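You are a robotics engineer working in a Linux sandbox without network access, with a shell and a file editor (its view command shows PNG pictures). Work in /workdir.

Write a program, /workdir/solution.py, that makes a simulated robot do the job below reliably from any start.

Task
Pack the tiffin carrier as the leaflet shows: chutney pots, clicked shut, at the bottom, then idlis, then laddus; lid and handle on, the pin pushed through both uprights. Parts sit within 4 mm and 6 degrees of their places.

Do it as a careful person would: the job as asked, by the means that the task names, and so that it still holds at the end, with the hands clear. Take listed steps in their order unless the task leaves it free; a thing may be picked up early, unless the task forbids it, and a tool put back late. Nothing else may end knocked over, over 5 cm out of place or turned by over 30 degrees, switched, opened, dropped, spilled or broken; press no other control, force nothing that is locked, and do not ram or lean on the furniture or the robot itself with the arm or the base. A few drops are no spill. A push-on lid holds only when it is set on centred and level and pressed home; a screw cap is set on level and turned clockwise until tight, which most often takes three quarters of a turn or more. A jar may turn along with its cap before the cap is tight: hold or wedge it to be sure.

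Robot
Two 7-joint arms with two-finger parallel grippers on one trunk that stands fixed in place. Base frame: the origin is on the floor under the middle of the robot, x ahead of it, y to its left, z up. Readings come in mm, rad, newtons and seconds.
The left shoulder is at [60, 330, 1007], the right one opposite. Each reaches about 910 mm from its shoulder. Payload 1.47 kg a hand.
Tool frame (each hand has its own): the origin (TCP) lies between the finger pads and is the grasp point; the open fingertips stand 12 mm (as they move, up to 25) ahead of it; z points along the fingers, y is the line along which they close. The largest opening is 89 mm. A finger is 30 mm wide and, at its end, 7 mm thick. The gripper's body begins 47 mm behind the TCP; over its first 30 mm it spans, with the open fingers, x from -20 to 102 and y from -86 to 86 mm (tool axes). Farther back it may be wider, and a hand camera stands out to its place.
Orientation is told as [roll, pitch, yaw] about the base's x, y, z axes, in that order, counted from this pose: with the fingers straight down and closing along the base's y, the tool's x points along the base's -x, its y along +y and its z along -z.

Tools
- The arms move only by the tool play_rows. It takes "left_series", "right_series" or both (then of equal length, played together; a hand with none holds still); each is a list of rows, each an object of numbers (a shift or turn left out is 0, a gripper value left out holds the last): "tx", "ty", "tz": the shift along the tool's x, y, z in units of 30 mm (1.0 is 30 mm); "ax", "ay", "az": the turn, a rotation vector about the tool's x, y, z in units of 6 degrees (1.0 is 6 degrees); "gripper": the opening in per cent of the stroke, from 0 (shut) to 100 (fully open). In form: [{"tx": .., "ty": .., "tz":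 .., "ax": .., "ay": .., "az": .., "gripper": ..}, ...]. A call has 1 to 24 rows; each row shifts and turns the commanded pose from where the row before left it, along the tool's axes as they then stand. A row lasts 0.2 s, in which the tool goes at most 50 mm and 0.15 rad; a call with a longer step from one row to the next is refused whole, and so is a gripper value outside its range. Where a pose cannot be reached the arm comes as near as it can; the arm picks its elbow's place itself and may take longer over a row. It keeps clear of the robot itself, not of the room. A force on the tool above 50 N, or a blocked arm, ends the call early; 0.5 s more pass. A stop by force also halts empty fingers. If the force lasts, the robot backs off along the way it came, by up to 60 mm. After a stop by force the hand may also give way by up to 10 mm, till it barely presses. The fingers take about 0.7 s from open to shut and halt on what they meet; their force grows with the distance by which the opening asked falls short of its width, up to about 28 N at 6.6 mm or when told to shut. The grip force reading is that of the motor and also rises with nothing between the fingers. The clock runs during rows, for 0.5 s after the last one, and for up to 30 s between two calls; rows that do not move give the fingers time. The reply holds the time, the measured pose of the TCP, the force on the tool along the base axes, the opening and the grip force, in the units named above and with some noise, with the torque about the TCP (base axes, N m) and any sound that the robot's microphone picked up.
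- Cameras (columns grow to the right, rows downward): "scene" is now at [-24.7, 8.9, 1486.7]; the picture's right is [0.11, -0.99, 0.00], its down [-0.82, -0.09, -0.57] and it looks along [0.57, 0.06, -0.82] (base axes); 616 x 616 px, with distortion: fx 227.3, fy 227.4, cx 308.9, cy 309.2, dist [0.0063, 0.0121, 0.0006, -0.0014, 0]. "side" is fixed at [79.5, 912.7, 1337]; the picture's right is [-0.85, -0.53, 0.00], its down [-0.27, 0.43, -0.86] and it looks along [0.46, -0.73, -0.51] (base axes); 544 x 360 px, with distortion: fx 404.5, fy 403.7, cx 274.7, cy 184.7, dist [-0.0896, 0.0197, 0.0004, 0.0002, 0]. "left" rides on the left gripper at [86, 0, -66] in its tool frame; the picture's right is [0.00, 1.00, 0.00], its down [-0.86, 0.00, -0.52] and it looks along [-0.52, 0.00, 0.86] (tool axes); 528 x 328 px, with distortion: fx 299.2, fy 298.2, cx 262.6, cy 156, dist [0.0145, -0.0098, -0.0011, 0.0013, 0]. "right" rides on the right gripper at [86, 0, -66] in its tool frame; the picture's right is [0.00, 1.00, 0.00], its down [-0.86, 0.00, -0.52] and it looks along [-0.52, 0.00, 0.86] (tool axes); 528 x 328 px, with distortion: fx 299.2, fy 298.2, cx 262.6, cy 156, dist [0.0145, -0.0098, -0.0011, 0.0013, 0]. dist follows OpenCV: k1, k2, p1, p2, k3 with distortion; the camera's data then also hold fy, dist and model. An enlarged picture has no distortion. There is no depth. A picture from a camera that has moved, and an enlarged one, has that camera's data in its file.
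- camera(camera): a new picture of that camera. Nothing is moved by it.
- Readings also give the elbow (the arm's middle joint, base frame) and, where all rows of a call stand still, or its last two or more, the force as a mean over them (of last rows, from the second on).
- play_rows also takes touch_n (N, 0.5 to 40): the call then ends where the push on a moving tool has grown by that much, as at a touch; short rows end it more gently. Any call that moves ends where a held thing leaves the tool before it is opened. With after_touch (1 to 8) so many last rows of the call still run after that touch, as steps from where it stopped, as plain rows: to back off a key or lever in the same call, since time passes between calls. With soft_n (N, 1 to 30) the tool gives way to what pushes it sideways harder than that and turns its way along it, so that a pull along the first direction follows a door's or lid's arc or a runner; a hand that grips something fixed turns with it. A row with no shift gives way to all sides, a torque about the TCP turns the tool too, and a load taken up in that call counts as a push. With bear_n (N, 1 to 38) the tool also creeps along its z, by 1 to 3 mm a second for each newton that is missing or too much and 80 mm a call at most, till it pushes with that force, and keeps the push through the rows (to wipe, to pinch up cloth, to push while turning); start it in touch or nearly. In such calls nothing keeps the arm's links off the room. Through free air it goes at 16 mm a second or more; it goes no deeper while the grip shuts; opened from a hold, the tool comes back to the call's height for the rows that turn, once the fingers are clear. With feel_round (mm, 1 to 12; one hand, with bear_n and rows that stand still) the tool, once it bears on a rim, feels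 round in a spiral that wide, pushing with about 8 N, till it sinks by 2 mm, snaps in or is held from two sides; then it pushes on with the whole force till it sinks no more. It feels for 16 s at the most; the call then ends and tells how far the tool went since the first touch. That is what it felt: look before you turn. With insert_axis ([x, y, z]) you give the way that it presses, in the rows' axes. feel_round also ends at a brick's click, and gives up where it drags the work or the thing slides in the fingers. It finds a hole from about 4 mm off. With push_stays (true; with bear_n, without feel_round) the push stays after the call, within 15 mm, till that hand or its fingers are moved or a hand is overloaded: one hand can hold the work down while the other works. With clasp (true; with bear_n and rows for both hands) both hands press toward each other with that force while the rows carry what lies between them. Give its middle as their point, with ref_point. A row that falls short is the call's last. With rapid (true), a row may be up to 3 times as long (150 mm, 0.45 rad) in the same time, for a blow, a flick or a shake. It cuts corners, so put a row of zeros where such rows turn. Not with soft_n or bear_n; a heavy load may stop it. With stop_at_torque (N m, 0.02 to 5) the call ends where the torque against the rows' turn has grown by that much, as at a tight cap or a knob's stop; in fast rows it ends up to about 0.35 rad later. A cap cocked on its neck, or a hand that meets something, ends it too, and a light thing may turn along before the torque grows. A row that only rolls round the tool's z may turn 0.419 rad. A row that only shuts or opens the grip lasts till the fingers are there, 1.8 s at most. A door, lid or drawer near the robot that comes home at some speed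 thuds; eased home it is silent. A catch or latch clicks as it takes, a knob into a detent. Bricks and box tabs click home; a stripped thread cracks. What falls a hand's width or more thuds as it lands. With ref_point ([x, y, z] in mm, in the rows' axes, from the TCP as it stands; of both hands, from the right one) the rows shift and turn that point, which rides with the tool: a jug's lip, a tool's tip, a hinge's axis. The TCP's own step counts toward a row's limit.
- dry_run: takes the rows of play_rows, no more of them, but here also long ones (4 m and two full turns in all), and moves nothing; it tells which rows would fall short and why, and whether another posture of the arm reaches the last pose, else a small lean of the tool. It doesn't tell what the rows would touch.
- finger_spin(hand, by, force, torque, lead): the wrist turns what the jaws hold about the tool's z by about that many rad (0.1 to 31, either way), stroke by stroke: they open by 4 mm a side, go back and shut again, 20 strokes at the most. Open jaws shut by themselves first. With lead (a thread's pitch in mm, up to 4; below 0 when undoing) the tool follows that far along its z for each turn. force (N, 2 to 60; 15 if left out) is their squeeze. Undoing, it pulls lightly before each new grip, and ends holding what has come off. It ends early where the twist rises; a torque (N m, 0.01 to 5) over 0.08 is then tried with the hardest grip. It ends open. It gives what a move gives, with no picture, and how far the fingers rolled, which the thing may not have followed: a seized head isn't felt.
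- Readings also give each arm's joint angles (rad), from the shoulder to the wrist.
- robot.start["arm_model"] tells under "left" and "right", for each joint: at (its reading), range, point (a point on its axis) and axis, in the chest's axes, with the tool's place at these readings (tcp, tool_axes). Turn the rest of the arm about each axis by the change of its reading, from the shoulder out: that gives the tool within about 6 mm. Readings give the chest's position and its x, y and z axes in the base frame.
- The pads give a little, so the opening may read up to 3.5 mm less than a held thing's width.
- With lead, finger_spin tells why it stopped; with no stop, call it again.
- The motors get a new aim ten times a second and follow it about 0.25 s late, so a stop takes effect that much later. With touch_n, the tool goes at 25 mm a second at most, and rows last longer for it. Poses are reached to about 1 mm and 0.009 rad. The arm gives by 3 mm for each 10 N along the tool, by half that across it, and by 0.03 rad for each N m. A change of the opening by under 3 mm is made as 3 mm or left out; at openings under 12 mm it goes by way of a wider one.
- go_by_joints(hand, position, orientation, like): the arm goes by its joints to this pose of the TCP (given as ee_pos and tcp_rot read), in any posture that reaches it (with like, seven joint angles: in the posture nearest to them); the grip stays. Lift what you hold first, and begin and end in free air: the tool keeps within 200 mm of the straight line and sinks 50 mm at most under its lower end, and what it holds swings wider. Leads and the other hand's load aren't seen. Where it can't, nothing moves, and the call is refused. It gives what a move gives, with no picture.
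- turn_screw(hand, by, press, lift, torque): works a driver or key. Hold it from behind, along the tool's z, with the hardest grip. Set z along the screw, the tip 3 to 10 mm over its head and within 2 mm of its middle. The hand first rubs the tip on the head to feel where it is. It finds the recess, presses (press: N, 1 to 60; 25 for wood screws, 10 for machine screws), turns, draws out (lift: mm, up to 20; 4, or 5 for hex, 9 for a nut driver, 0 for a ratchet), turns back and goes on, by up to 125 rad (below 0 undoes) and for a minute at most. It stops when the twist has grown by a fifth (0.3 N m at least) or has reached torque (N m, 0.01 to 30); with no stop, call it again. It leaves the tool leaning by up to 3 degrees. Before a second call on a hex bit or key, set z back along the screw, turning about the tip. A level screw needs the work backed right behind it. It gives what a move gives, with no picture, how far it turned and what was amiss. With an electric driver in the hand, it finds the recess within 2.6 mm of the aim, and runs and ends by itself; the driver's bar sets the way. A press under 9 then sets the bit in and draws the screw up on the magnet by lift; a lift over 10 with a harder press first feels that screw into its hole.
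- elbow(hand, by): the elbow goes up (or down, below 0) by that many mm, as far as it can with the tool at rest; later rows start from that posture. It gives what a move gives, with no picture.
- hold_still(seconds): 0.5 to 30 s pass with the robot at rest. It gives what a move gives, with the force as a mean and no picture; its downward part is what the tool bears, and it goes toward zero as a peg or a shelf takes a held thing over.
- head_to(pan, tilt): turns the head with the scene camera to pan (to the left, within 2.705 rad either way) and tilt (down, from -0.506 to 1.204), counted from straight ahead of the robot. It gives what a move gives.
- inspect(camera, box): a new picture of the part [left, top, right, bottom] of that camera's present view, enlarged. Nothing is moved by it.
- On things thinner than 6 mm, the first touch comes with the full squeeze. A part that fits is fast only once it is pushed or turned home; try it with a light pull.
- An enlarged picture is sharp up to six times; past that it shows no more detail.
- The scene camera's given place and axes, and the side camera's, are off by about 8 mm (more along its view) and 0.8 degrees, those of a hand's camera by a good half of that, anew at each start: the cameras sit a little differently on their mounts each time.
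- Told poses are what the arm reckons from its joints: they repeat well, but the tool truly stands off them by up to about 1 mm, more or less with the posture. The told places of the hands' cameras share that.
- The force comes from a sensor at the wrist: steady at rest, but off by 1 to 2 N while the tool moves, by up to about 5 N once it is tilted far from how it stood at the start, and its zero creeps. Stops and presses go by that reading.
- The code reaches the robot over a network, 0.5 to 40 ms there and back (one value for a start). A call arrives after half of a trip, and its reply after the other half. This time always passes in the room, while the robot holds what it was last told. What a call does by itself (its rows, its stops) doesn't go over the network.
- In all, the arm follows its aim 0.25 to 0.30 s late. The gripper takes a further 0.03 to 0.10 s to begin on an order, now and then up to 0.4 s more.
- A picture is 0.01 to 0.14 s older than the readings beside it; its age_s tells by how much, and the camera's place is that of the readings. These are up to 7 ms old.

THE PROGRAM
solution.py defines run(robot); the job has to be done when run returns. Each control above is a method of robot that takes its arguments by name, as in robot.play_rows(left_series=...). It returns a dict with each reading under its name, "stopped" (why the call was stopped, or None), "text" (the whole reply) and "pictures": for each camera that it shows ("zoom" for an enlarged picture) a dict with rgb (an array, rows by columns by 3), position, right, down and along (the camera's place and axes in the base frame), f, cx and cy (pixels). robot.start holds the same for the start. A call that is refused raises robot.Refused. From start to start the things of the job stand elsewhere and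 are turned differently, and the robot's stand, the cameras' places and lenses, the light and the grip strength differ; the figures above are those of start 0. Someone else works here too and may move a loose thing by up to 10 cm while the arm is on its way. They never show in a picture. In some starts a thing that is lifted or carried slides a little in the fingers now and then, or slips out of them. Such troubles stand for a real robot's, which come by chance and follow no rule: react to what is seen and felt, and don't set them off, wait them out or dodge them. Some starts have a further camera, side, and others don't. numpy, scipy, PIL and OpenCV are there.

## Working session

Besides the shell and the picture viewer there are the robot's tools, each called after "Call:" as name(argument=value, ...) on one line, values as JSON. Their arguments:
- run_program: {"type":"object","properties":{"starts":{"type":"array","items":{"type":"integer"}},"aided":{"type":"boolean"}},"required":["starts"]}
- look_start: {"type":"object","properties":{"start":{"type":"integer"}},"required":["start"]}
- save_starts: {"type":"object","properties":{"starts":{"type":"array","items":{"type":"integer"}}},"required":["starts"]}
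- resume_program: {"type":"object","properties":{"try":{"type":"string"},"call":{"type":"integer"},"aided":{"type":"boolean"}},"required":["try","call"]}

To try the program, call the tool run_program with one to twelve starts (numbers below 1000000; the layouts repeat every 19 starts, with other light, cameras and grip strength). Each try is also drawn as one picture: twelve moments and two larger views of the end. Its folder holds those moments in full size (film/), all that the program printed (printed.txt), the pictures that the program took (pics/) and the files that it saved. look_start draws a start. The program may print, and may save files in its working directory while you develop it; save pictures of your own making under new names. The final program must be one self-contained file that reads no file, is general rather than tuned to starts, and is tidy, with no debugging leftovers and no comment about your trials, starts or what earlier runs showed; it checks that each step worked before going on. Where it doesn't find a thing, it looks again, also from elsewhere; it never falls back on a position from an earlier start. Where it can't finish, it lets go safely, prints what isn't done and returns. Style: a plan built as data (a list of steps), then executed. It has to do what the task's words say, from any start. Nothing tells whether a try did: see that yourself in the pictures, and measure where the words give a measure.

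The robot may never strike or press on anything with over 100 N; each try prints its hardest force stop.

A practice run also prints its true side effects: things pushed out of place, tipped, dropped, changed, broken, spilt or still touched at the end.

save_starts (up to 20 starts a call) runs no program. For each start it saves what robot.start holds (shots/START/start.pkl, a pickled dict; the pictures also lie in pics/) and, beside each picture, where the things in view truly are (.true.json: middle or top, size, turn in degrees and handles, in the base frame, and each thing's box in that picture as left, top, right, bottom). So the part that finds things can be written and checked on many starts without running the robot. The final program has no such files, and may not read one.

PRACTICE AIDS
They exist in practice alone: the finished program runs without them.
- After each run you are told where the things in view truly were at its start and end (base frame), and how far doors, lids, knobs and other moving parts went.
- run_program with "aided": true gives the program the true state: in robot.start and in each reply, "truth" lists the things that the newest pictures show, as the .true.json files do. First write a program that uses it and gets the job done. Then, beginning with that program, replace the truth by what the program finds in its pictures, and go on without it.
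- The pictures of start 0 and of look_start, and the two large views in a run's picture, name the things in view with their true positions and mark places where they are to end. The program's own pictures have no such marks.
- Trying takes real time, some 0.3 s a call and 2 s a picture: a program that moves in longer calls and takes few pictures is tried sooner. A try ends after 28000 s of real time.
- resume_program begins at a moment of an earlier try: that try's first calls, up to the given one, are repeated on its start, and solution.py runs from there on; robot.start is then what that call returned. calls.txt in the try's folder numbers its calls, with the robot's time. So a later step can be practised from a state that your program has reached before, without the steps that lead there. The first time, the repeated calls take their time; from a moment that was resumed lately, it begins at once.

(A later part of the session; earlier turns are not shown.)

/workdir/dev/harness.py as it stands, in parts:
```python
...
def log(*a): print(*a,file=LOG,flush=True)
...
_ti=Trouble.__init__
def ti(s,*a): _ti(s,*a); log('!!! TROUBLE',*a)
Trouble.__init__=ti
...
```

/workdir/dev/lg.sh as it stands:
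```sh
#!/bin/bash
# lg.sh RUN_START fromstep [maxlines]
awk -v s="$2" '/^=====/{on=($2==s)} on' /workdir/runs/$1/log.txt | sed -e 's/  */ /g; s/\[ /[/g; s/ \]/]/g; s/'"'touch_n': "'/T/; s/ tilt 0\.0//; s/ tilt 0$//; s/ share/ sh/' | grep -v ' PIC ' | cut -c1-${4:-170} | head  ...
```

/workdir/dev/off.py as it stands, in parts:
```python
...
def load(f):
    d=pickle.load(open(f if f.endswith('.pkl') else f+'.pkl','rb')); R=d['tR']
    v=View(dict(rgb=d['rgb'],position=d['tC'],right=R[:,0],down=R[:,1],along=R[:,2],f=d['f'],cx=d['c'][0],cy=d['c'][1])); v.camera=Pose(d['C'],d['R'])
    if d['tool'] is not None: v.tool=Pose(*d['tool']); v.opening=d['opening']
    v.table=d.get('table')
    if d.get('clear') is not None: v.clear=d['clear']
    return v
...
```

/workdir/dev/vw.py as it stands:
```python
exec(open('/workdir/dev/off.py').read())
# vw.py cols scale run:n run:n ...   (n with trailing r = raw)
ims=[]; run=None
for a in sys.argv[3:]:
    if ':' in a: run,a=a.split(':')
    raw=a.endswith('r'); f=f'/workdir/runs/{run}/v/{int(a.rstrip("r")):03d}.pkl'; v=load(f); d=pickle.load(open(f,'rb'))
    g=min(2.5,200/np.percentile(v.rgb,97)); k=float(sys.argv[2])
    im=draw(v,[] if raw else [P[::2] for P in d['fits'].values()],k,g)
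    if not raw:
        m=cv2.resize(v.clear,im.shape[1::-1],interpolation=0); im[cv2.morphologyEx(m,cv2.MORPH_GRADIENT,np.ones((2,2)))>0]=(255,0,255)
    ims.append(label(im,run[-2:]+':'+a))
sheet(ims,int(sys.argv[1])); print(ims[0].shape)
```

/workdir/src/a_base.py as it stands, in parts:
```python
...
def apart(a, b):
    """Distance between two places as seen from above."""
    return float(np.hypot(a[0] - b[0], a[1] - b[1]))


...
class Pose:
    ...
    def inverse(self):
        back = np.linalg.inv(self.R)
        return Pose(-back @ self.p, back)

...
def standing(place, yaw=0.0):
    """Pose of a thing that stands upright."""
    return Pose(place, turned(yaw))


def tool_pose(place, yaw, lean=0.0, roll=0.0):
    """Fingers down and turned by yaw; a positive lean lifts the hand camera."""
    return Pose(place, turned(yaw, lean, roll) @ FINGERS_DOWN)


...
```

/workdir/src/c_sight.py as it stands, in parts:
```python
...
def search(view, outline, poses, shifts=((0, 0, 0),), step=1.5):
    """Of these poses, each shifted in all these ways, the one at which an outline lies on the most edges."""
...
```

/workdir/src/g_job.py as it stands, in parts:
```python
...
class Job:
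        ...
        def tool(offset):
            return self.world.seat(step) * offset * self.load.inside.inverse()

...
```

```bash
cd /workdir; grep -H -E '=====|TROUBLE' runs/0{3,4,5}*/log.txt | awk '/=====/{s=$0} /TROUBLE/{split($0,a,":"); sub(/.*=====/,"",s); print a[1], "|", s, "|", a[2]}' | grep -E 'not where|did not close|met some' | sed 's/runs.//; s/.log.txt//; s/call.*cpu [0-9]*//; s/!!! TROUBLE//' | cut -c1-150
```

```text
031_start19 |  4 pack pot 2  |  the pot is not where it was
033_start30 |  1 stand the frame within reach  |  the carrier is not where it was
035_start40 |  8 click on cap 3  |  the fingers did not close on the cap
035_start42 |  12 pack idli 2  |  the idli is not where it was
035_start42 |  20 push the pin through  |  the pin is not where it was
035_start45 |  2 put tin 1 in the frame  |  the carrier is not where it was
035_start45 |  2 put tin 1 in the frame  |  the tin is not where it was
040_start41 |  20 push the pin through try 0  |  the carrier is not where it was
040_start41 |  20 push the pin through try 1  |  the carrier is not where it was
040_start41 |  20 push the pin through try 2  |  the carrier is not where it was
040_start41 |  20 push the pin through try 3  |  the carrier is not where it was
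040_start41 |  20 push the pin through try 4  |  the carrier is not where it was
040_start41 |  20 push the pin through try 5  |  the carrier is not where it was
040_start41 |  20 push the pin through try 6  |  the carrier is not where it was
040_start46 |  5 pack pot 3 try 0  |  the fingers met something on their way to the pot
040_start47 |  5 pack pot 3 try 2  |  the pot is not where it was
040_start48 |  1 stand the frame within reach try 0  |  the carrier is not where it was
040_start50 |  14 put tin 3 in the frame try 0  |  the fingers did not close on the tin
040_start51 |  2 put tin 1 in the frame try 0  |  the fingers did not close on the tin
040_start51 |  3 pack pot 1 try 0  |  the carrier is not where it was
041_start41 |  10 put tin 2 in the frame try 0  |  the tin is not where it was
041_start46 |  5 pack pot 3 try 0  |  the fingers met something on their way to the pot
041_start53 |  1 stand the frame within reach try 0  |  the carrier is not where it was
041_start54 |  2 put tin 1 in the frame try 0  |  the fingers met something on their way to the tin
042_start58 |  13 pack idli 3 try 2  |  the fingers met something on their way to the idli
042_start58 |  19 put the handle on try 0  |  the carrier is not where it was
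042_start58 |  19 put the handle on try 2  |  the carrier is not where it was
042_start58 |  19 put the handle on try 3  |  the carrier is not where it was
042_start66 |  14 put tin 3 in the frame try 0  |  the fingers met something on their way to the tin
042_start70 |  5 pack pot 3 try 0  |  the fingers did not close on the pot
042_start70 |  5 pack pot 3 try 1  |  the carrier is not where it was
043_start56 |  20 push the pin through try 4  |  the fingers met something on their way to the pin
046_start56 |  20 push the pin through try 1  |  the fingers met something on their way to the pin
046_start56 |  20 push the pin through try 2  |  the fingers met something on their way to the pin
046_start56 |  20 push the pin through try 3  |  the fingers met something on their way to the pin
046_start56 |  20 push the pin through try 4  |  the fingers met something on their way to the pin
046_start56 |  20 push the pin through try 5  |  the fingers met something on their way to the pin
046_start56 |  20 push the pin through try 6  |  the fingers met something on their way to the pin
050_start57 |  2 put tin 1 in the frame try 0  |  the fingers did not close on the tin
050_start58 |  20 push the pin through try 0  |  the carrier is not where it was
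050_start58 |  20 push the pin through try 1  |  the carrier is not where it was
050_start63 |  2 put tin 1 in the frame try 0  |  the fingers did not close on the tin
050_start71 |  6 click on cap 1 try 4  |  the fingers met something on their way to the cap
050_start72 |  1 stand the frame within reach try 0  |  the carrier is not where it was
050_start78 |  4 pack pot 2 try 0  |  the pot is not where it was
```

```bash
cd /workdir; dev/lg.sh 050_start72 2 150 170 | grep -v hold | grep -v 'fit rim.*sup 0.[0-2]'
```

```text
===== 2 put tin 1 in the frame try 0 call 74 t 120.4 cpu 26
 plan tin [581. 147.1 740.5] ('left', array([155.2, 0. , 0.]), array([-106.6, 0. , 0.]), np.float64(1.7)) 0.1 s
75 play r 12 t 123.7 [378.7 -339.2 1199.] [120. -0.1 -0.4] F [0. 0. -0.1] w 25.9 0.1 E7,-228,1282 
76 play l 13 t 126.9 [499.7 11.4 983.3] [-106.4 0. 0.] F [-0.1 0.2 0.4] w 60.2 0.0 E170,278,1278 
 fit disc [554.4 -2.7 740.5] yaw -89.7 d [0.7 1. 0.] sup 0.93 sh 1.00 ERR frame [-0.6 0.3 0.5] 0
 fit disc [554.4 -2.7 740.5] yaw -89.7 d [0.2 -0. 0.] sup 0.93 sh 1.00 ERR frame [-0.6 0.3 0.5] 0
 fit upright [554.4 -2.7 740.5] yaw -89.5 d [0. 0. 0.] sup 0.55 sh 0.81 ERR frame [-0.6 0.3 0.5] 0
79 play l 16 t 131.8 [605.3 198.6 958.5] [155.2 0.1 0.2] F [-0.1 -0.1 -0.1] w 26.9 0.0 E203,326,1268 
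80 play l 5 t 133.4 [604.8 198.7 844.5] [155.3 0. 0.1] F [0.1 -0.2 -0.1] w 26.9 0.1 E235,328,1247 
 fit rim [581.2 147.4 740.5] yaw -7.9 d [0.1 0.3 0.] sup 0.44 sh 0.90 ERR tin [-1.8 1.4 0.5] -1
 fit rim [583.2 146.7 740.5] yaw -7.9 d [-0. 0.1 0.] sup 0.85 sh 0.90 ERR tin [0.2 0.7 0.5] -1
 fit tin [583.1 146.8 740.5] yaw -6.5 d [-0.1 0. 0.] sup 0.73 sh 0.93 ERR tin [0.1 0.8 0.5] 0
83 play l 10 {T4.0} t 137.8 [605.5 198.3 789.1] [156.5 -0.1 0.] F [0.2 0.6 0.1] w 26.9 0.0 E259,327,1228 
 short -0.0
84 play l 2 t 139.2 [605.7 198.3 789.3] [156.5 0. 0.] F [0.5 0.6 0.2] w 5.8 27.2 E259,327,1228 
85 play l 5 t 140.8 [605.7 198.3 844.6] [156.4 -0.1 -0.1] F [0. 0.1 -1.4] w 5.8 26.8 E236,327,1247 
86 play l 6 t 142.6 [605.2 197.8 983.4] [156.5 -0.1 -0.1] F [-0.4 0.3 -1.4] w 5.8 27.2 E199,323,1270 
87 play l 15 t 146.2 [501. 12.9 982.8] [-106.4 0.1 -0.1] F [0. 0.2 -1.1] w 3.2 25.8 E169,274,1279 
 held tin moved [-0.9 0.2 -0.] turn [-0.1 0.9 -0.] sure 0.04 WAS 
!!! TROUBLE the tin is not in the fingers as it should be
===== 2 put tin 1 in the frame try 1 call 89 t 147.2 cpu 27
90 play l 15 t 151.0 [605.1 198.6 982.7] [156.7 0. -0.3] F [-0.6 0.2 -0.6] w 3.2 25.4 E198,325,1269 
91 play l 6 t 152.5 [605.9 198.6 856.6] [156.3 0.1 0.2] F [0.2 0.4 0.] w 0.0 22.7 E232,327,1250 ['heard: thud', 'stopped in row 6 the held thing left the tool; the comman
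!!! TROUBLE the left hand was stopped on its way: stopped in row 6 (left hand): the held thing left the tool; the commanded pose is now the measured one
===== 2 put tin 1 in the frame try 2 call 91 t 152.5 cpu 27
92 play l 4 t 153.9 [605.6 198.6 887.] [156.3 0.2 0.2] F [-0.1 -0.2 -0.2] w 0.0 22.6 E220,327,1256 
93 play l 4 t 155.3 [605.6 198.3 959.] [156.3 0.3 0.2] F [-0.4 0.3 0.] w 0.0 22.6 E202,324,1268 
94 play l 11 t 158.1 [380.2 340.6 1199.8] [120.2 0.2 0.2] F [-0.3 0.2 -0.1] w 0.0 22.5 E-11,306,1295 
 fit disc [554.3 -3. 740.5] yaw -89.5 d [-0.1 -0.2 0.] sup 0.05 sh 0.33 
 fit disc [555.8 -8.5 740.5] yaw -89.5 d [0.2 -0.4 0.] sup 0.11 sh 0.33 
 plan tin [664.2 336.3 740.5] ('left', array([77.5, 0. , 0.]), array([-148., 0., 0.]), np.float64(2.2)) 0.2 s
98 play l 15 t 169.2 [552.6 20.8 982.1] [-148. 0. -0.1] F [-0.3 0.4 -0.3] w 60.2 0.1 E224,290,1252 
 fit disc [522.5 68.6 740.5] yaw -164.8 d [-0.2 -0.1 0.] sup 0.79 sh 1.00 ERR frame [-0.5 0.6 0.5] 0
 fit disc [522.5 68.6 740.5] yaw -164.8 d [-0.2 0.4 0.] sup 0.79 sh 1.00 ERR frame [-0.5 0.6 0.5] 0
 fit upright [522.6 68.6 740.5] yaw -164.8 d [0. 0. 0.] sup 0.66 sh 0.71 ERR frame [-0.4 0.6 0.5] 0
101 play l 1 t 171.8 [552.5 21.2 1007.6] [-148.1 0. 0.] F [0.1 0.2 -0.1] w 60.2 0.1 E220,290,1254 
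102 go_b l 0 {'hand': 'left', 'position': [552.5, 21.2, 1007.6], 'orientation': [0.0, 0.0, -2.585], 'like': [0.8653547696293004, 0.3905003726252861, -0.3891226299276992, 
103 play l 21 t 179.2 [608.5 348.1 959.] [77.4 0.2 0.1] F [0.3 0.2 0.1] w 27.2 0.0 E189,317,1274 
104 play l 5 t 180.8 [608.8 348.2 843.5] [77.6 0.1 0.] F [-0.3 0.3 -0.1] w 27.2 0.0 E223,307,1254 
 fit rim [665.5 336.1 740.5] yaw 60.7 d [1.3 -0.2 0.] sup 0.85 sh 0.89 ERR tin [-0.5 0.1 0.5] 1
 fit rim [665.5 336.1 740.5] yaw 60.7 d [-0.2 -0.2 0.] sup 0.85 sh 0.89 ERR tin [-0.5 0.1 0.5] 1
 fit tin [665.6 336.2 740.5] yaw 59.4 d [0.1 0.1 0.] sup 0.68 sh 0.91 ERR tin [-0.4 0.2 0.5] -1
107 play l 10 {T4.0} t 185.2 [611.3 349.2 789.4] [76.6 0.1 -0.1] F [-0.2 -0.1 0.] w 27.2 0.0 E249,306,1236 
 short 0.3
108 play l 2 t 186.6 [611.2 349.2 789.4] [76.5 0.1 -0.1] F [-0.5 0. 0.1] w 5.8 27.3 E249,306,1236 
109 play l 5 t 188.2 [611. 349.9 844.5] [76.6 0.1 0.] F [0.1 0.5 -1.6] w 5.8 26.8 E226,309,1252 
110 play l 6 t 190.0 [610.6 349.5 982.3] [76.6 0.1 0.1] F [0. 0.2 -1.3] w 5.8 27.0 E188,318,1276 
111 play l 21 t 194.8 [552.7 20.8 982.1] [-147.7 0.3 0.] F [0.3 0.3 -1.8] w 5.8 27.3 E179,226,1259 
 held tin moved [-0.6 -0.1 -0.5] turn [0.5 0.5 -0.5] sure 0.44 ERR tin [-0.4 -0.2 0.7] 1 tilt 0 WAS tin [-0.8 -0.6 1.2] 1
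 fit disc [522.4 68.7 740.5] yaw -164.8 d [-0.1 0. 0.] sup 0.72 sh 0.65 ERR frame [-0.6 0.7 0.5] 0
 fit disc [522.4 68.7 740.5] yaw -164.8 d [-0.6 1. 0.] sup 0.72 sh 0.65 ERR frame [-0.6 0.7 0.5] 0
 fit upright [522.4 68.7 740.5] yaw -164.8 d [0. 0. 0.] sup 0.53 sh 0.50 ERR frame [-0.6 0.7 0.5] 0
116 play l 1 t 197.8 [552.8 20.6 981.3] [-147.2 0. -0.6] F [0.3 0.6 -1.5] w 5.8 27.2 E181,224,1256 
117 play l 24 {T4.0} t 202.2 [553.5 20.1 898.] [-147.2 -0.4 -0.7] F [0.1 0.1 -1.6] w 5.8 27.6 E193,213,1246 ['stopped in row 10 ']
 short 104.6
118 play l 1 t 203.0 [553.2 21.1 903.9] [-147.2 -0.4 -0.7] F [-0.1 0. -1.] w 5.8 27.1 E190,213,1248 
119 play l 1 t 203.8 [551.3 20.6 904.3] [-147.2 -0.4 -0.7] F [0.6 -0.1 -1.2] w 5.8 26.9 E190,215,1249 
120 play l 18 {T4.0} t 207.6 [552.1 20.1 835.3] [-147.3 -0.4 -0.8] F [0. 0.4 -0.8] w 5.8 27.8 E206,201,1232 ['stopped in row 8 ']
 short 41.9
121 play l 1 t 208.3 [552. 21. 840.8] [-147.3 -0.4 -0.6] F [0.2 0.1 -1.5] w 5.8 26.6 E204,203,1234 
122 play l 1 t 209.1 [553.9 22. 841.5] [-147.2 -0.4 -0.5] F [-0.6 0.1 -1.2] w 5.8 26.8 E204,202,1234 
123 play l 13 {T4.0} t 210.4 [553.7 21.9 831.6] [-147.2 -0.4 -0.5] F [0.3 0. -1.3] w 5.8 27.3 E208,200,1231 ['stopped in row 3 ']
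 short 38.2
124 play l 1 t 211.2 [553.7 21.6 837.4] [-147.3 -0.4 -0.5] F [0. 0.6 -1.9] w 5.8 27.4 E206,202,1233 
125 play l 1 t 212.0 [554.2 19.9 838.1] [-147.2 -0.4 -0.5] F [-0.2 1.4 -1.5] w 5.8 27.5 E206,202,1232 
126 play l 13 {T4.0} t 213.2 [554.1 19.8 831.3] [-147.3 -0.4 -0.5] F [0.4 0.7 -1.5] w 5.8 27.0 E208,199,1230 ['stopped in row 3 ']
 short 37.9
127 play l 1 t 214.0 [554.1 19.6 837.] [-147.3 -0.4 -0.5] F [0.2 0.6 -1.4] w 5.8 27.6 E206,202,1232 
128 play l 1 t 214.8 [552.1 21.9 837.6] [-147.3 -0.4 -0.3] F [1.1 -0.7 -1.8] w 5.8 27.7 E205,203,1234 
129 play l 13 {T4.0} t 216.0 [552.8 22.1 830.8] [-147.2 -0.4 -0.5] F [0.5 0.1 -1.4] w 5.8 26.7 E206,202,1232 ['stopped in row 3 ']
 short 37.4
130 play l 1 t 216.8 [552.4 22.1 836.6] [-147.2 -0.4 -0.5] F [0.1 0.5 -1.6] w 5.8 27.2 E206,203,1234 
131 play l 6 t 218.6 [552.7 21.7 982.6] [-147.2 -0.4 -0.5] F [0.4 0.4 -1.7] w 5.8 27.6 E183,227,1258 
 held tin moved [-2.2 0.7 0.5] turn [-0.5 1.4 -0.9] sure 0.69 ERR tin [1.1 0.7 3.1] 0 tilt 2 WAS tin [-1.1 0.1 2.6] 1 tilt 2
 fit disc [522.5 68.8 740.5] yaw -164.8 d [0.1 0.1 0.] sup 0.85 sh 0.65 ERR frame [-0.5 -0.2 0.5] 1
 fit disc [522.5 68.8 740.5] yaw -164.8 d [-0.4 0.6 0.] sup 0.85 sh 0.65 ERR frame [-0.5 -0.2 0.5] 1
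 fit upright [522.6 68.8 740.5] yaw -165.5 d [0. 0. 0.] sup 0.54 sh 0.50 ERR frame [-0.4 -0.2 0.5] 1
136 play l 1 t 221.7 [551.8 21.4 983.1] [-147.2 -1.8 0.1] F [0.2 0.4 -1.7] w 5.8 27.2 E183,230,1258 
137 play l 24 {T4.0} t 228.7 [552.4 22.6 832.6] [-147.2 -1.8 0.1] F [0. -0.1 -1.1] w 5.8 26.4 E209,206,1233 ['stopped in row 15 ']
 short 39.2
138 play l 1 t 229.4 [552. 22.4 838.3] [-147.3 -1.8 0.1] F [0.1 0.3 -1.8] w 5.8 27.2 E207,208,1235 
139 play l 1 t 230.2 [551. 20.2 838.4] [-147.4 -1.7 0.1] F [1.7 1.5 -1.5] w 5.8 26.3 E207,208,1235 
140 play l 13 {T4.0} t 231.6 [550.5 19.8 831.] [-147.1 -1.3 -0.5] F [0.7 0.4 -1.4] w 5.8 26.7 E209,204,1231 ['stopped in row 3 ']
 short 37.6
141 play l 1 t 232.3 [550.4 20.6 837.2] [-147.1 -1.5 0.] F [0.2 0.6 -1.4] w 5.8 27.3 E207,207,1235 
142 play l 1 t 233.1 [553.5 21.7 836.7] [-147. -2. -0.1] F [-0.7 0.1 -1.9] w 5.8 27.1 E210,206,1232 
143 play l 13 {T4.0} t 234.3 [553.2 22.6 832.2] [-147.1 -2. 0.] F [0.2 0.7 -1.3] w 5.8 27.4 E211,207,1231 ['stopped in row 3 ']
 short 38.8
144 play l 1 t 235.1 [553.2 22.6 838.5] [-147. -2. 0.1] F [0.1 0.6 -1.4] w 5.8 27.5 E209,208,1233 
145 play l 1 t 235.8 [552.3 20.1 838.2] [-147.1 -2. 0.] F [0.1 0.9 -1.7] w 5.8 27.0 E210,208,1233 
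146 play l 13 {T4.0} t 237.1 [552.5 20.3 831.9] [-147.1 -2. 0.] F [-0.2 0.4 -1.3] w 5.8 27.1 E210,206,1231 ['stopped in row 3 ']
 short 38.5
147 play l 1 t 237.9 [552.5 20.2 838.1] [-147.1 -2. 0.1] F [0.3 0.7 -1.9] w 5.8 27.1 E209,207,1232 
148 play l 1 t 238.9 [551.2 22.1 838.6] [-147.1 -1.4 0.1] F [0.8 -1. -1.6] w 5.8 27.3 E207,209,1235 
149 play l 13 {T4.0} t 240.1 [551.8 22.9 831.2] [-147. -1.4 -0.1] F [-0.1 0.8 -1.7] w 5.8 27.6 E210,206,1233 ['stopped in row 3 ']
 short 37.8
150 play l 1 t 240.9 [551.8 22.6 837.1] [-147. -1.4 -0.1] F [-0.3 0.3 -1.6] w 5.8 26.8 E208,208,1234 
!!! TROUBLE the tin does not go down into its place
===== 2 put tin 1 in the frame try 3 call 150 t 240.9 cpu 37
151 play l 4 t 242.3 [551.8 22.6 867.6] [-147. -1.4 0.] F [0.3 0.6 -1.8] w 5.8 27.6 E201,214,1243 
152 play l 5 t 243.9 [552.2 23.6 983.6] [-147. -1.8 0.] F [0.1 0.7 -1.8] w 5.8 27.2 E185,233,1259 
153 play l 21 t 248.7 [611. 349.4 981.7] [78.3 -1.7 0.] F [0. 0.1 -1.5] w 5.8 27.3 E185,323,1276 
154 play l 6 t 250.5 [610.1 349.6 843.8] [77.9 -1.7 0.] F [-0.3 1. -0.9] w 5.8 26.9 E223,314,1254 
155 play l 12 {T4.0} t 254.4 [611. 349. 789.8] [77.9 -2.1 -0.2] F [0.6 0.1 -0.1] w 5.8 27.4 E247,312,1237 ['stopped in row 12 ']
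 short 0.4
156 play l 2 t 255.5 [610.8 348.8 789.9] [77.9 -1.4 0.1] F [0. 0.4 -0.4] w 22.1 0.1 E248,313,1238 
157 play l 5 t 257.1 [611.1 349.4 844.7] [77.9 -1.4 0.1] F [0. 0.2 -0.4] w 22.1 0.1 E224,316,1255 
158 play l 5 t 258.7 [611.1 349. 959.1] [77.9 -1.4 0.1] F [0. 0.5 -0.3] w 22.1 0.1 E190,322,1274 
159 play l 11 t 261.5 [380.7 340.5 1200.1] [120.2 0.1 0.] F [0.1 0.7 -0.3] w 22.1 0.1 E-13,345,1294 
 fit disc [521.4 69.4 740.5] yaw -165.5 d [-1.2 0.6 0.] sup 0.81 sh 0.33 ERR frame [-0.6 0.4 0.5] -0
 fit disc [521.4 69.4 740.5] yaw -165.5 d [0.6 0.6 0.] sup 0.81 sh 0.33 ERR frame [-0.6 0.4 0.5] -0
 fit upright [521.4 69.4 740.5] yaw -165.0 d [0. -0. 0.] sup 0.72 sh 0.33 ERR frame [-0.6 0.4 0.5] -0
 plan tin [592.1 159.1 740.5] ('left', array([140.5, 0. , 0.]), array([178.1, 0. , 0.]), np.float64(1.8)) 0.2 s
163 play l 11 t 271.4 [523.9 125.3 985.] [178.3 0. 0.] F [-0.1 0.6 -0.3] w 60.2 0.0 E141,302,1291 
 fit disc [521.3 69.4 740.5] yaw -165.0 d [-0.1 -0. 0.] sup 0.85 sh 1.00 ERR frame [-0.7 0.4 0.5] -0
 fit disc [521.3 69.4 740.5] yaw -165.0 d [-0.6 1. 0.] sup 0.85 sh 1.00 ERR frame [-0.7 0.4 0.5] -0
 fit upright [521.3 69.4 740.5] yaw -165.1 d [0. 0. 0.] sup 0.60 sh 0.78 ERR frame [-0.7 0.4 0.5] -0
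166 play l 8 t 274.8 [627.7 203.3 958.5] [140.4 -0.2 0.1] F [-0.2 0.3 -0.2] w 26.9 0.1 E220,312,1258 
167 play l 5 t 276.4 [627.7 202.8 843.5] [140.5 -0.3 0.1] F [0.2 0.5 -0.3] w 26.9 0.1 E247,310,1237 
 fit rim [591.8 159.3 740.5] yaw -22.7 d [-0.3 0.1 0.] sup 0.38 sh 0.90 ERR tin [-2.2 1.3 0.5] 2
 fit rim [594.3 158.7 740.5] yaw -22.7 d [-0.4 0.1 0.] sup 0.75 sh 0.90 ERR tin [0.3 0.7 0.5] 2
 fit tin [594.2 158.8 740.5] yaw -24.3 d [-0.1 0.1 0.] sup 0.69 sh 0.93 ERR tin [0.2 0.8 0.5] 1
170 play l 10 {T4.0} t 280.8 [631.7 201.2 789.4] [138.8 -0.1 0.1] F [0. 0.6 -0.3] w 26.9 0.1 E270,309,1216 
 short 0.3
171 play l 2 t 282.2 [631.7 201.2 789.2] [138.8 0. 0.1] F [-0.2 0.1 -0.3] w 5.8 26.9 E270,309,1216 
172 play l 5 t 283.8 [631.2 200.9 844.8] [138.8 -0.1 0.] F [0. 0.6 -1.2] w 5.8 27.1 E251,311,1234 
173 play l 6 t 285.5 [631.6 201.2 982.2] [138.8 -0.1 0.] F [0.1 0.5 -1.6] w 5.8 27.2 E219,311,1256 
174 play l 8 t 287.7 [522.7 125.8 981.8] [177.9 0.2 0.1] F [0.3 0.5 -1.4] w 5.8 26.9 E138,302,1292 
 held tin moved [-0.8 -0.4 -0.2] turn [-0.3 0.9 0.3] sure 0.42 ERR tin [-0.9 0.1 0.5] -1 tilt 0 WAS tin [-1.7 -0.3 0.8] -1
 fit disc [521.1 69.6 740.5] yaw -165.1 d [-0.2 0.2 0.] sup 0.93 sh 0.59 ERR frame [-0.9 0.6 0.5] -0
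 fit disc [521.1 69.6 740.5] yaw -165.1 d [-0.7 -0.8 0.] sup 0.93 sh 0.59 ERR frame [-0.9 0.6 0.5] -0
 fit upright [521.1 69.6 740.5] yaw -165.5 d [0. 0. 0.] sup 0.41 sh 0.50 ERR frame [-0.9 0.6 0.5] -0
179 play l 1 t 290.9 [523.9 126. 982.7] [177.4 -0.7 0.6] F [0. 0.5 -1.4] w 5.8 26.8 E143,302,1292 
180 play l 24 {T4.0} t 300.2 [525.2 125.5 793.5] [177.4 -0.6 0.7] F [-0.1 0.7 0.8] w 5.8 27.5 E214,286,1257 ['stopped in row 24 ']
 short 0.3
181 play l 2 t 301.4 [524. 125.5 793.2] [177.4 -0.6 0.7] F [0. 0.4 0.1] w 22.1 0.0 E213,285,1258 
182 play l 5 t 303.0 [524.6 124.9 848.7] [177.3 -0.6 0.7] F [-0.3 0.9 -0.2] w 22.1 0.1 E185,292,1273 
```

```bash
cd /workdir; ls runs/050_start72/v | head -60 | tr '\n' ' '; python3 dev/vw.py 3 1 050_start72:88 92 95 96 97 2>&1 | tail -2; ls runs/050_start72/ runs/050_start72/film
```

```text
007.pkl 008.pkl 009.pkl 010.pkl 013.pkl 015.pkl 018.pkl 021.pkl 024.pkl 027.pkl 030.pkl 034.pkl 036.pkl 039.pkl 042.pkl 045.pkl 048.pkl 051.pkl 055.pkl 057.pkl 058.pkl 059.pkl 062.pkl 065.pkl 074.pkl 078.pkl 082.pkl 089.pkl 095.pkl 096.pkl 097.pkl 100.pkl 106.pkl 113.pkl 115.pkl 133.pkl 135.pkl 160.pkl 161.pkl 162.pkl 165.pkl 169.pkl 176.pkl 178.pkl 186.pkl 191.pkl 198.pkl 200.pkl 205.pkl 206.pkl 207.pkl 210.pkl 214.pkl 221.pkl 223.pkl 226.pkl 228.pkl 236.pkl 241.pkl 248.pkl   File "<string>", line 4, in load
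FileNotFoundError: [Errno 2] No such file or directory: '/workdir/runs/050_start72/v/088.pkl'
runs/050_start72/:
calls.txt
film
film.png
kin.pkl
log.txt
pics
printed.txt
solution.py
state01.pkl
state02.pkl
state03.pkl
state04.pkl
state05.pkl
state06.pkl
state07.pkl
state08.pkl
state09.pkl
state10.pkl
state11.pkl
state12.pkl
state13.pkl
state14.pkl
state15.pkl
state16.pkl
state17.pkl
state18.pkl
state19.pkl
state20.pkl
state21.pkl
v

runs/050_start72/film:
00_0s.png
01_43s.png
02_101s.png
03_143s.png
04_213s.png
05_303s.png
06_378s.png
07_522s.png
08_722s.png
09_890s.png
10_1041s.png
11_1158s.png
```

```bash
cd /workdir; python3 dev/vw.py 2 1 050_start72:89 96 113 133 2>&1 | tail -2
```

```text
(328, 528, 3)
```

View /tmp/a.png

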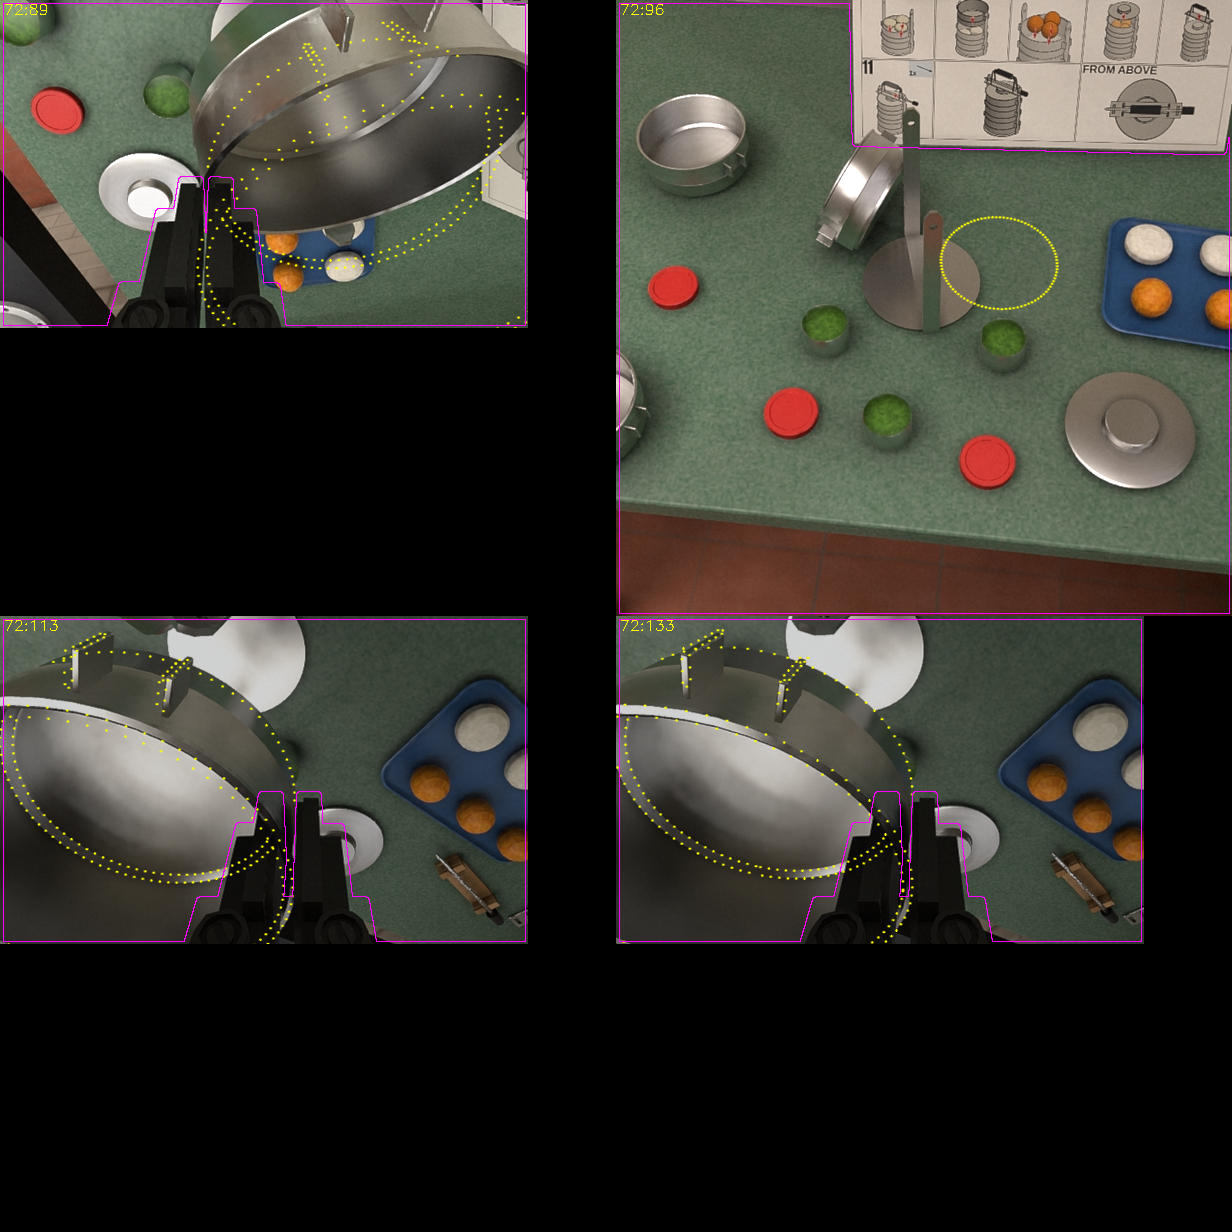

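```bash
cd /workdir; python3 - <<'E'
import json,pickle
for k in range(19):
    d=json.load(open(f'shots/{k}/pics/000_scene.true.json'))
    print(k,[(t['centre'][:2],t['yaw']) for t in d['things'] if 'frame' in t['name']],end='; ')
print()
for n in (78,89,95,96,97):
    T=pickle.load(open(f'runs/050_start72/v/{n:03d}.pkl','rb'))['truth']; T=T['things'] if isinstance(T,dict) else T
    print(n,[(t['name'][-5:],t['centre'],t['yaw'],t['tilt']) for t in T if 'frame' in t['name'] or 'tin'==t['name'][-3:]])
E
```

```text
0 [([632.0, 66.0], -94.0)]; 1 [([677.0, 117.0], 176.0)]; 2 [([706.0, 132.0], 157.0)]; 3 [([492.0, 125.0], 2.0)]; 4 [([704.0, 22.0], 153.0)]; 5 [([625.0, 24.0], -72.0)]; 6 [([562.0, 43.0], 87.0)]; 7 [([619.0, 103.0], 140.0)]; 8 [([733.0, 138.0], 107.0)]; 9 [([702.0, 71.0], 145.0)]; 10 [([687.0, 104.0], 72.0)]; 11 [([739.0, 13.0], 96.0)]; 12 [([630.0, 70.0], -146.0)]; 13 [([707.0, 139.0], -126.0)]; 14 [([576.0, 129.0], -75.0)]; 15 [([614.0, -26.0], 3.0)]; 16 [([669.0, 78.0], 7.0)]; 17 [([584.0, 37.0], -158.0)]; 18 [([518.0, 61.0], -96.0)]; 
78 [('frame', [555.0, -3.0, 830.0], 90.0, 0), ('n tin', [583.0, 146.0, 764.0], -7.0, 0), ('n tin', [666.0, 336.0, 764.0], -120.0, 0), ('n tin', [331.0, 359.0, 764.0], -99.0, 0)]
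89 [('frame', [554.0, -2.0, 830.0], 89.0, 0), ('n tin', [556.0, 17.0, 927.0], 83.0, 25), ('n tin', [666.0, 336.0, 764.0], -120.0, 0), ('n tin', [331.0, 359.0, 764.0], -99.0, 0)]
95 [('frame', [523.0, 68.0, 830.0], 15.0, 0), ('n tin', [585.0, 133.0, 801.0], -22.0, 71), ('n tin', [666.0, 336.0, 764.0], -120.0, 0), ('n tin', [331.0, 359.0, 764.0], -99.0, 0)]
96 [('frame', [523.0, 68.0, 830.0], 15.0, 0), ('n tin', [585.0, 133.0, 801.0], -22.0, 71), ('n tin', [666.0, 336.0, 764.0], -120.0, 0), ('n tin', [331.0, 359.0, 764.0], -99.0, 0)]
97 [('frame', [523.0, 68.0, 830.0], 15.0, 0), ('n tin', [585.0, 133.0, 801.0], -22.0, 71), ('n tin', [666.0, 336.0, 764.0], -120.0, 0), ('n tin', [331.0, 359.0, 764.0], -99.0, 0)]
```

View /workdir/start0/pics/000_scene.png

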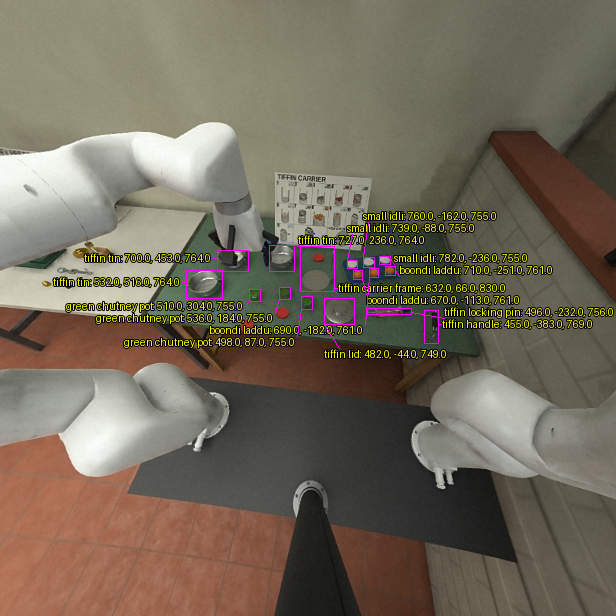

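```bash
cd /workdir; sed -n 120,269p src/b_shapes.py
```

```text
    return np.vstack([ring(TIN_OUTER - 0.3, TIN_HEIGHT), facing(ring(TIN_INNER - 0.2, TIN_HEIGHT, 0.7), eye),
                      facing(ring(TIN_INNER - 0.2, TIN_HEIGHT - 0.9, 0.7), eye, -1)])


def lug_outline(eye):
    plates = [slab([[sx * 58.5, y, 24], [sx * 67, y, 24], [sx * 67, y, 40], [sx * 58.5, y, 40]], [0, 1.6, 0], eye)
              for sx in (-1, 1) for y in (-11.0, 9.4)]
    samples = beside_drum(np.vstack(plates), eye, TIN_OUTER, TIN_HEIGHT)
    return samples[(samples[:, 2] > 39.9) | (np.abs(samples[:, 0]) > 66.9)]


def tin_outline(eye):
    floor = through_mouth(np.vstack([ring(53.0, 3.6, 0.5), ring(TIN_INNER, 6.0, 0.5)]), eye, TIN_INNER, TIN_HEIGHT)
    return np.vstack([rim_outline(eye), floor, facing(ring(57.0, 6.2, 0.7), eye), lug_outline(eye)])


def upright_outline(eye, above=FRAME_FLOOR, crest=2.0):
    """The frame's two uprights, from that height up; crest is the weight of their flat tops."""
    profile = [(-8, above), (8, above), (8, 173), (3, FRAME_HEIGHT), (-3, FRAME_HEIGHT), (-8, 173)]
    samples = np.vstack([slab([[x - UPRIGHT_THICKNESS / 2, y, z] for y, z in profile], [UPRIGHT_THICKNESS, 0, 0], eye)
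                         for x in (-UPRIGHT, UPRIGHT)])
    samples[:, 6] *= np.select([samples[:, 2] > FRAME_HEIGHT - 0.1, samples[:, 2] > 172.0], [crest, 2.0], 0.35)
    return samples[samples[:, 2] > above + 0.1]


def disc_outline(_eye):
    return ring(FRAME_DISC, FRAME_FLOOR)


def frame_outline(eye):
    return np.vstack([disc_outline(eye), upright_outline(eye)])


def pot_outline(eye):
    wall = contour(SOLIDS["pot"][0], eye)
    wall[wall[:, 2] < POT_HEIGHT - 0.1, 6] *= 0.5
    chutney = through_mouth(ring(20.3, 24.7, 0.7), eye, POT_RADIUS - 1.0, POT_HEIGHT)
    return np.vstack([wall, facing(ring(POT_RADIUS - 1.0, POT_HEIGHT), eye), chutney])


def cap_outline(eye):
    return np.vstack([contour(SOLIDS["cap"][0], eye), facing(ring(CAP_RADIUS, CAP_HEIGHT - 1.0, 0.3), eye),
                      ring(20.0, CAP_HEIGHT, 0.4)])


def lid_outline(eye):
    edge = beside_drum(ring(LID_RADIUS, 6.0), eye, KNOB_RADIUS, LID_HEIGHT)
    return np.vstack([edge, ring(KNOB_RADIUS - 1.1, LID_HEIGHT), facing(ring(KNOB_RADIUS, 10.0, 0.5), eye)])


def plate_outline(_eye):
    """The top of the handle's plate with its two slots."""
    def oblong(x0, x1, y, weight):
        return stroke(*[[x, side * y, 3.0] for x, side in ((x0, -1), (x1, -1), (x1, 1), (x0, 1), (x0, -1))], weight=weight)

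    return np.vstack([oblong(-69, 69, 15, 1.0), oblong(59.4, 64.6, 9, 1.5), oblong(-64.6, -59.4, 9, 1.5)])


def handle_outline(eye):
    return np.vstack([plate_outline(eye), contour(SOLIDS["handle"][1], eye)])


def shaft_outline(eye):
    samples = contour(SOLIDS["pin"][1], eye)
    return samples[samples[:, 0] > PIN_KNOB + 4]


def pin_outline(eye):
    return np.vstack([contour(SOLIDS["pin"][0], eye, 2.0), shaft_outline(eye)])


def tray_outline(_eye):
    corners = rounded_rectangle(*TRAY[:2], 18.0, TRAY[2])
    return stroke(*corners, corners[0], spacing=3.0)


def leaflet_outline(_eye):
    back, side, top = LEAFLET
    return stroke([back / 3, -side, top / 3], [0, -side, 0], [0, side, 0], [back / 3, side, top / 3], spacing=4.0)


def silhouette(kind):
    return lambda eye: contour(SOLIDS[kind][0], eye)


SOLIDS = {
    "frame": [drum(FRAME_DISC, 0, FRAME_FLOOR)]
    + [block([x - 1.5, -8, 0], [x + 1.5, 8, FRAME_HEIGHT]) for x in (-UPRIGHT, UPRIGHT)],
    "tin": [np.vstack([drum(TIN_OUTER, 0, TIN_HEIGHT), *(circle(TIN_INNER, z, 1.3) for z in np.arange(8, TIN_HEIGHT + 1, 4))])]
    + [block([x, -11, 24], [x + 8, 11, 40]) for x in (-67, 59)],
    "pot": [np.vstack([drum(POT_RADIUS, 24, POT_HEIGHT, 2.0), drum(POT_RADIUS, 3.5, 20), circle(18.5, 0)])],
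    "cap": [drum(CAP_RADIUS, 0, CAP_HEIGHT - 1.0, 2.0)],
    "idli": [lathe((16.6, 0), (23.4, 6.5), (23.6, 14), (21.5, 17.7), (11.2, 22.9))],
    "laddu": [bun(LADDU_RADIUS, LADDU_HEIGHT, 0.76)],
    "lid": [np.vstack([drum(LID_RADIUS, 0, 6), circle(42, 9, 5)]), drum(KNOB_RADIUS, 10, LID_HEIGHT)],
    "handle": [block([-69, -15, 0], [69, 15, 3]), roller(BAR_RADIUS, -30, 30, BAR_HEIGHT)]
    + [block([x - 2, -12, 3], [x + 2, 12, BAR_HEIGHT]) for x in (-44, 44)],
    "pin": [roller(7.6, -PIN_KNOB, PIN_KNOB),
            np.vstack([roller(2.3, PIN_KNOB, PIN_TIP - 4), roller(0.6, PIN_TIP - 0.1, PIN_TIP)])],
    "tray": [tray_outline(None)[:, :3]],
    "wall": [block([-400, 0, 0], [400, 0, WALL_HEIGHT], 12.0)],
    "leaflet": [block([0, -1, 0], [1, 1, 0], 0.04) @ [LEAFLET * [1, 0, 1], LEAFLET * [0, 1, 0], [0, 0, 0]]],
}
OUTLINES = {
    "frame": frame_outline, "tin": tin_outline, "pot": pot_outline, "cap": cap_outline,
    "idli": silhouette("idli"), "laddu": silhouette("laddu"), "lid": lid_outline, "handle": handle_outline,
    "pin": pin_outline, "tray": tray_outline, "leaflet": leaflet_outline,
}
TWO_PARTS = {"tin": (rim_outline, lug_outline), "frame": (disc_outline, upright_outline)}
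FOOD = ("idli", "laddu")
SMALL = ("pot", "cap", *FOOD)
ROUND = (*SMALL, "lid")


def finger_boxes(opening):
    """The moving parts of the gripper in the tool frame, each as its lowest and highest corner."""
    half, tip = opening / 2, tip_ahead(opening)
    parts = [(15.5, half, half + 6.7, tip - 40, tip), (8, half, half + 14, tip - 40, tip - 7),
             (14, half - 4, half + 17, tip - 56, tip - 38), (10, half, half + 28, tip - 66, tip - 52),
             (6, half, half + 46, tip - 84, tip - 62)]
    return np.array([[[-x, min(side * y0, side * y1), z0], [x, max(side * y0, side * y1), z1]]
                     for x, y0, y1, z0, z1 in parts for side in (-1, 1)])


BODY_BOXES = np.array([                        # the rest of the hand: body, flange, camera, its stalk, cable box
    [[-24, -52, -70], [29.5, 52, -49]], [[-27, -50, -90], [31, 50, -70]], [[-32, -48, -115], [33.5, 48, -90]],
    [[-38, -46, -290], [38, 46, -115]], [[72, -15, -104], [110, 15, -65]], [[33, -12, -130], [85, 12, -88]],
    [[-59, -16, -120], [-33, 16, -83]]])


def finger_outline(opening):
    """The silhouette of the two fingertips, as their own camera sees it."""
    half, tip = opening / 2, tip_ahead(opening)

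    def plate(half_x, radius, end, y0, y1):
        flat = rounded_rectangle(half_x, 30.0, radius, 0.0)
        return np.vstack([np.column_stack([flat[:, 0], np.full(len(flat), y), flat[:, 1] + end - 30]) for y in (y0, y1)])

    def outline(eye):
        rows = []
        for side in (-1, 1):
            rubber = contour(plate(15.0, 3.0, tip - 1, side * half, side * (half + 1.5)), eye)
            metal = contour(plate(16.0, 4.0, tip, side * (half + 1.5), side * (half + 6.5)), eye)
            rows.append(rubber[(np.abs(rubber[:, 1]) < half + 0.1) & (rubber[:, 2] > tip - 25)])
            rows.append(metal[(np.abs(metal[:, 1]) > half + 1.6) & (metal[:, 2] > tip - 14)])
        return np.vstack(rows)

    return outline
```

```bash
cd /workdir; cat > /tmp/s4.py <<'E'
import re,glob,sys,numpy as np,collections
exec(open('src/a_base.py').read()); exec(open('src/b_shapes.py').read())
num=lambda s:np.array([float(x) for x in s.split()])
np.set_printoptions(precision=0,suppress=True,linewidth=200)
out=[]
for f in sorted(sum((glob.glob(f'runs/{a}/log.txt') for a in sys.argv[1:]),[])):
    fr=None; seen=set()
    for l in open(f):
        if l.startswith('====='): st=int(l.split()[1]); tr=l.split()[-7]
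        m=re.search(r'fit upright \[(.*?)\] yaw (\S+).*sup ([\d.]+) share ([\d.]+)',l)
        if m: fr=standing(num(m[1]),float(m[2]))
        m=re.search(r"play (\w) \d+ \{'touch_n': [\d.]+\} t \S+ \[(.*?)\] \[(.*?)\] F .*? w (\S+)",l)
        if m: tool=tool_pose(num(m[2]),*num(m[3])); w=float(m[4])
        m=re.match(r'\s+short (\S+)',l)
        if m and fr and 2<=st<=19 and st!=9 and apart(tool.p,fr.p)<70:
            tops=tool.inverse()(fr([[62,0,180],[-62,0,180]])); t=tops[np.argmax(tops[:,0]-0.7*abs(tops[:,1]))]
            out.append((st,f[5:16],float(m[1]),t,w))
for st in (2,):
    for o in sorted([o for o in out if o[0]==st],key=lambda o:abs(o[3][1])): print(o[0],o[1],o[2],o[3],end=' | ')
print()
print([(o[0],o[1],o[2],o[3]) for o in out if o[2]>9 and o[0]!=2])
E
python3 /tmp/s4.py '05*' '04[012]*'
```

```text
2 042_start66 0.1 [  53.  -28. -127.] | 2 040_start47 -0.2 [  53.  -29. -127.] | 2 050_start72 37.8 [ 57. -35. -91.] | 2 050_start72 39.2 [ 56. -35. -90.] | 2 050_start72 38.8 [ 55. -36. -90.] | 2 050_start78 0.6 [  57.  -37. -128.] | 2 050_start85 -0.1 [  58.  -37. -127.] | 2 041_start41 -0.0 [  61.   37. -127.] | 2 041_start46 0.7 [  57.   37. -128.] | 2 050_start72 38.5 [ 57. -37. -91.] | 2 042_start56 0.5 [  58.   37. -128.] | 2 050_start72 37.6 [ 60. -38. -91.] | 2 040_start46 2.2 [  57.   38. -126.] | 2 042_start59 0.1 [  58.  -38. -127.] | 2 050_start72 37.4 [ 58. -38. -90.] | 2 040_start41 -0.1 [  60.   38. -127.] | 2 042_start55 0.6 [  57.  -38. -127.] | 2 050_start83 -0.4 [  60.   38. -127.] | 2 050_start72 38.2 [ 58. -38. -89.] | 2 041_start48 0.0 [  58.  -39. -127.] | 2 042_start70 0.2 [  57.  -39. -127.] | 2 050_start81 0.5 [  58.  -39. -127.] | 2 050_start75 0.1 [  59.   39. -128.] | 2 051_start74 0.5 [  57.  -39. -128.] | 2 042_start61 0.4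 [  58.  -39. -127.] | 2 042_start64 0.4 [  59.   39. -126.] | 2 042_start62 0.7 [  56.  -39. -127.] | 2 050_start72 104.6 [ 59. -39. -22.] | 2 042_start68 0.0 [  57.  -39. -127.] | 2 050_start72 0.3 [  56.   39. -127.] | 2 050_start72 41.9 [ 60. -39. -85.] | 2 040_start48 0.5 [  56.  -39. -127.] | 2 050_start72 37.9 [ 58. -40. -89.] | 2 050_start79 1.2 [  60.   41. -126.] | 2 050_start57 -0.1 [  61.  -52. -126.] | 2 040_start51 0.3 [  61.  -56. -127.] | 2 050_start58 0.3 [  61.   62. -126.] | 2 050_start71 0.4 [  59.  -62. -127.] | 2 042_start63 -2.1 [  64.   63. -126.] | 2 041_start53 0.4 [  62.   63. -127.] | 2 041_start52 0.1 [  62.  -63. -127.] | 2 051_start71 0.2 [  62.  -64. -126.] | 2 050_start63 -2.0 [  64.  -64. -121.] | 2 042_start58 0.2 [  61.   65. -127.] | 2 040_start50 -0.2 [  61.   65. -127.] | 2 041_start54 -0.1 [  58.   75. -127.] | 
[(14, '040_start50', 55.3, array([54., 85., 17.])), (14, '040_start50', 60.5, array([57., 85., 21.])), (19, '040_start50', 19.0, array([62., -2., 54.])), (14, '041_start46', 81.2, array([63., 61., 42.])), (14, '041_start46', 80.0, array([63., 63., 40.])), (14, '041_start46', 77.6, array([62., 61., 38.])), (14, '041_start46', 78.2, array([62., 60., 39.])), (14, '041_start46', 77.5, array([63., 62., 38.])), (13, '042_start58', 35.0, array([ 69., -34., -75.])), (18, '042_start58', 33.3, array([ 42., -43.,  24.])), (19, '042_start58', 26.1, array([51., -9., 69.])), (19, '042_start58', 27.2, array([ 54., -10.,  69.])), (19, '042_start58', 26.1, array([50., -9., 69.])), (19, '042_start58', 26.5, array([ 52., -10.,  69.])), (19, '042_start58', 26.3, array([52., -8., 69.])), (19, '042_start58', 24.3, array([53., -9., 67.])), (19, '042_start58', 27.0, array([53., -9., 69.])), (19, '042_start58', 23.7, array([51., -8., 66.])), (19, '042_start58',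 22.1, array([53., -9., 64.])), (19, '042_start58', 23.1, array([52., -7., 65.])), (19, '042_start58', 22.8, array([70.,  1., 45.])), (19, '042_start58', 22.0, array([70., -0., 44.])), (19, '042_start58', 26.0, array([69., -1., 48.])), (19, '042_start58', 25.3, array([70., -2., 47.])), (19, '042_start58', 26.1, array([70.,  1., 48.])), (19, '042_start58', 20.9, array([70., -0., 42.])), (6, '050_start71', 16.5, array([  30.,  -60., -107.])), (19, '050_start83', 21.1, array([63., -2., 55.])), (19, '050_start83', 21.3, array([64., -2., 55.])), (14, '050_start85', 55.2, array([55., 84., 16.]))]
```

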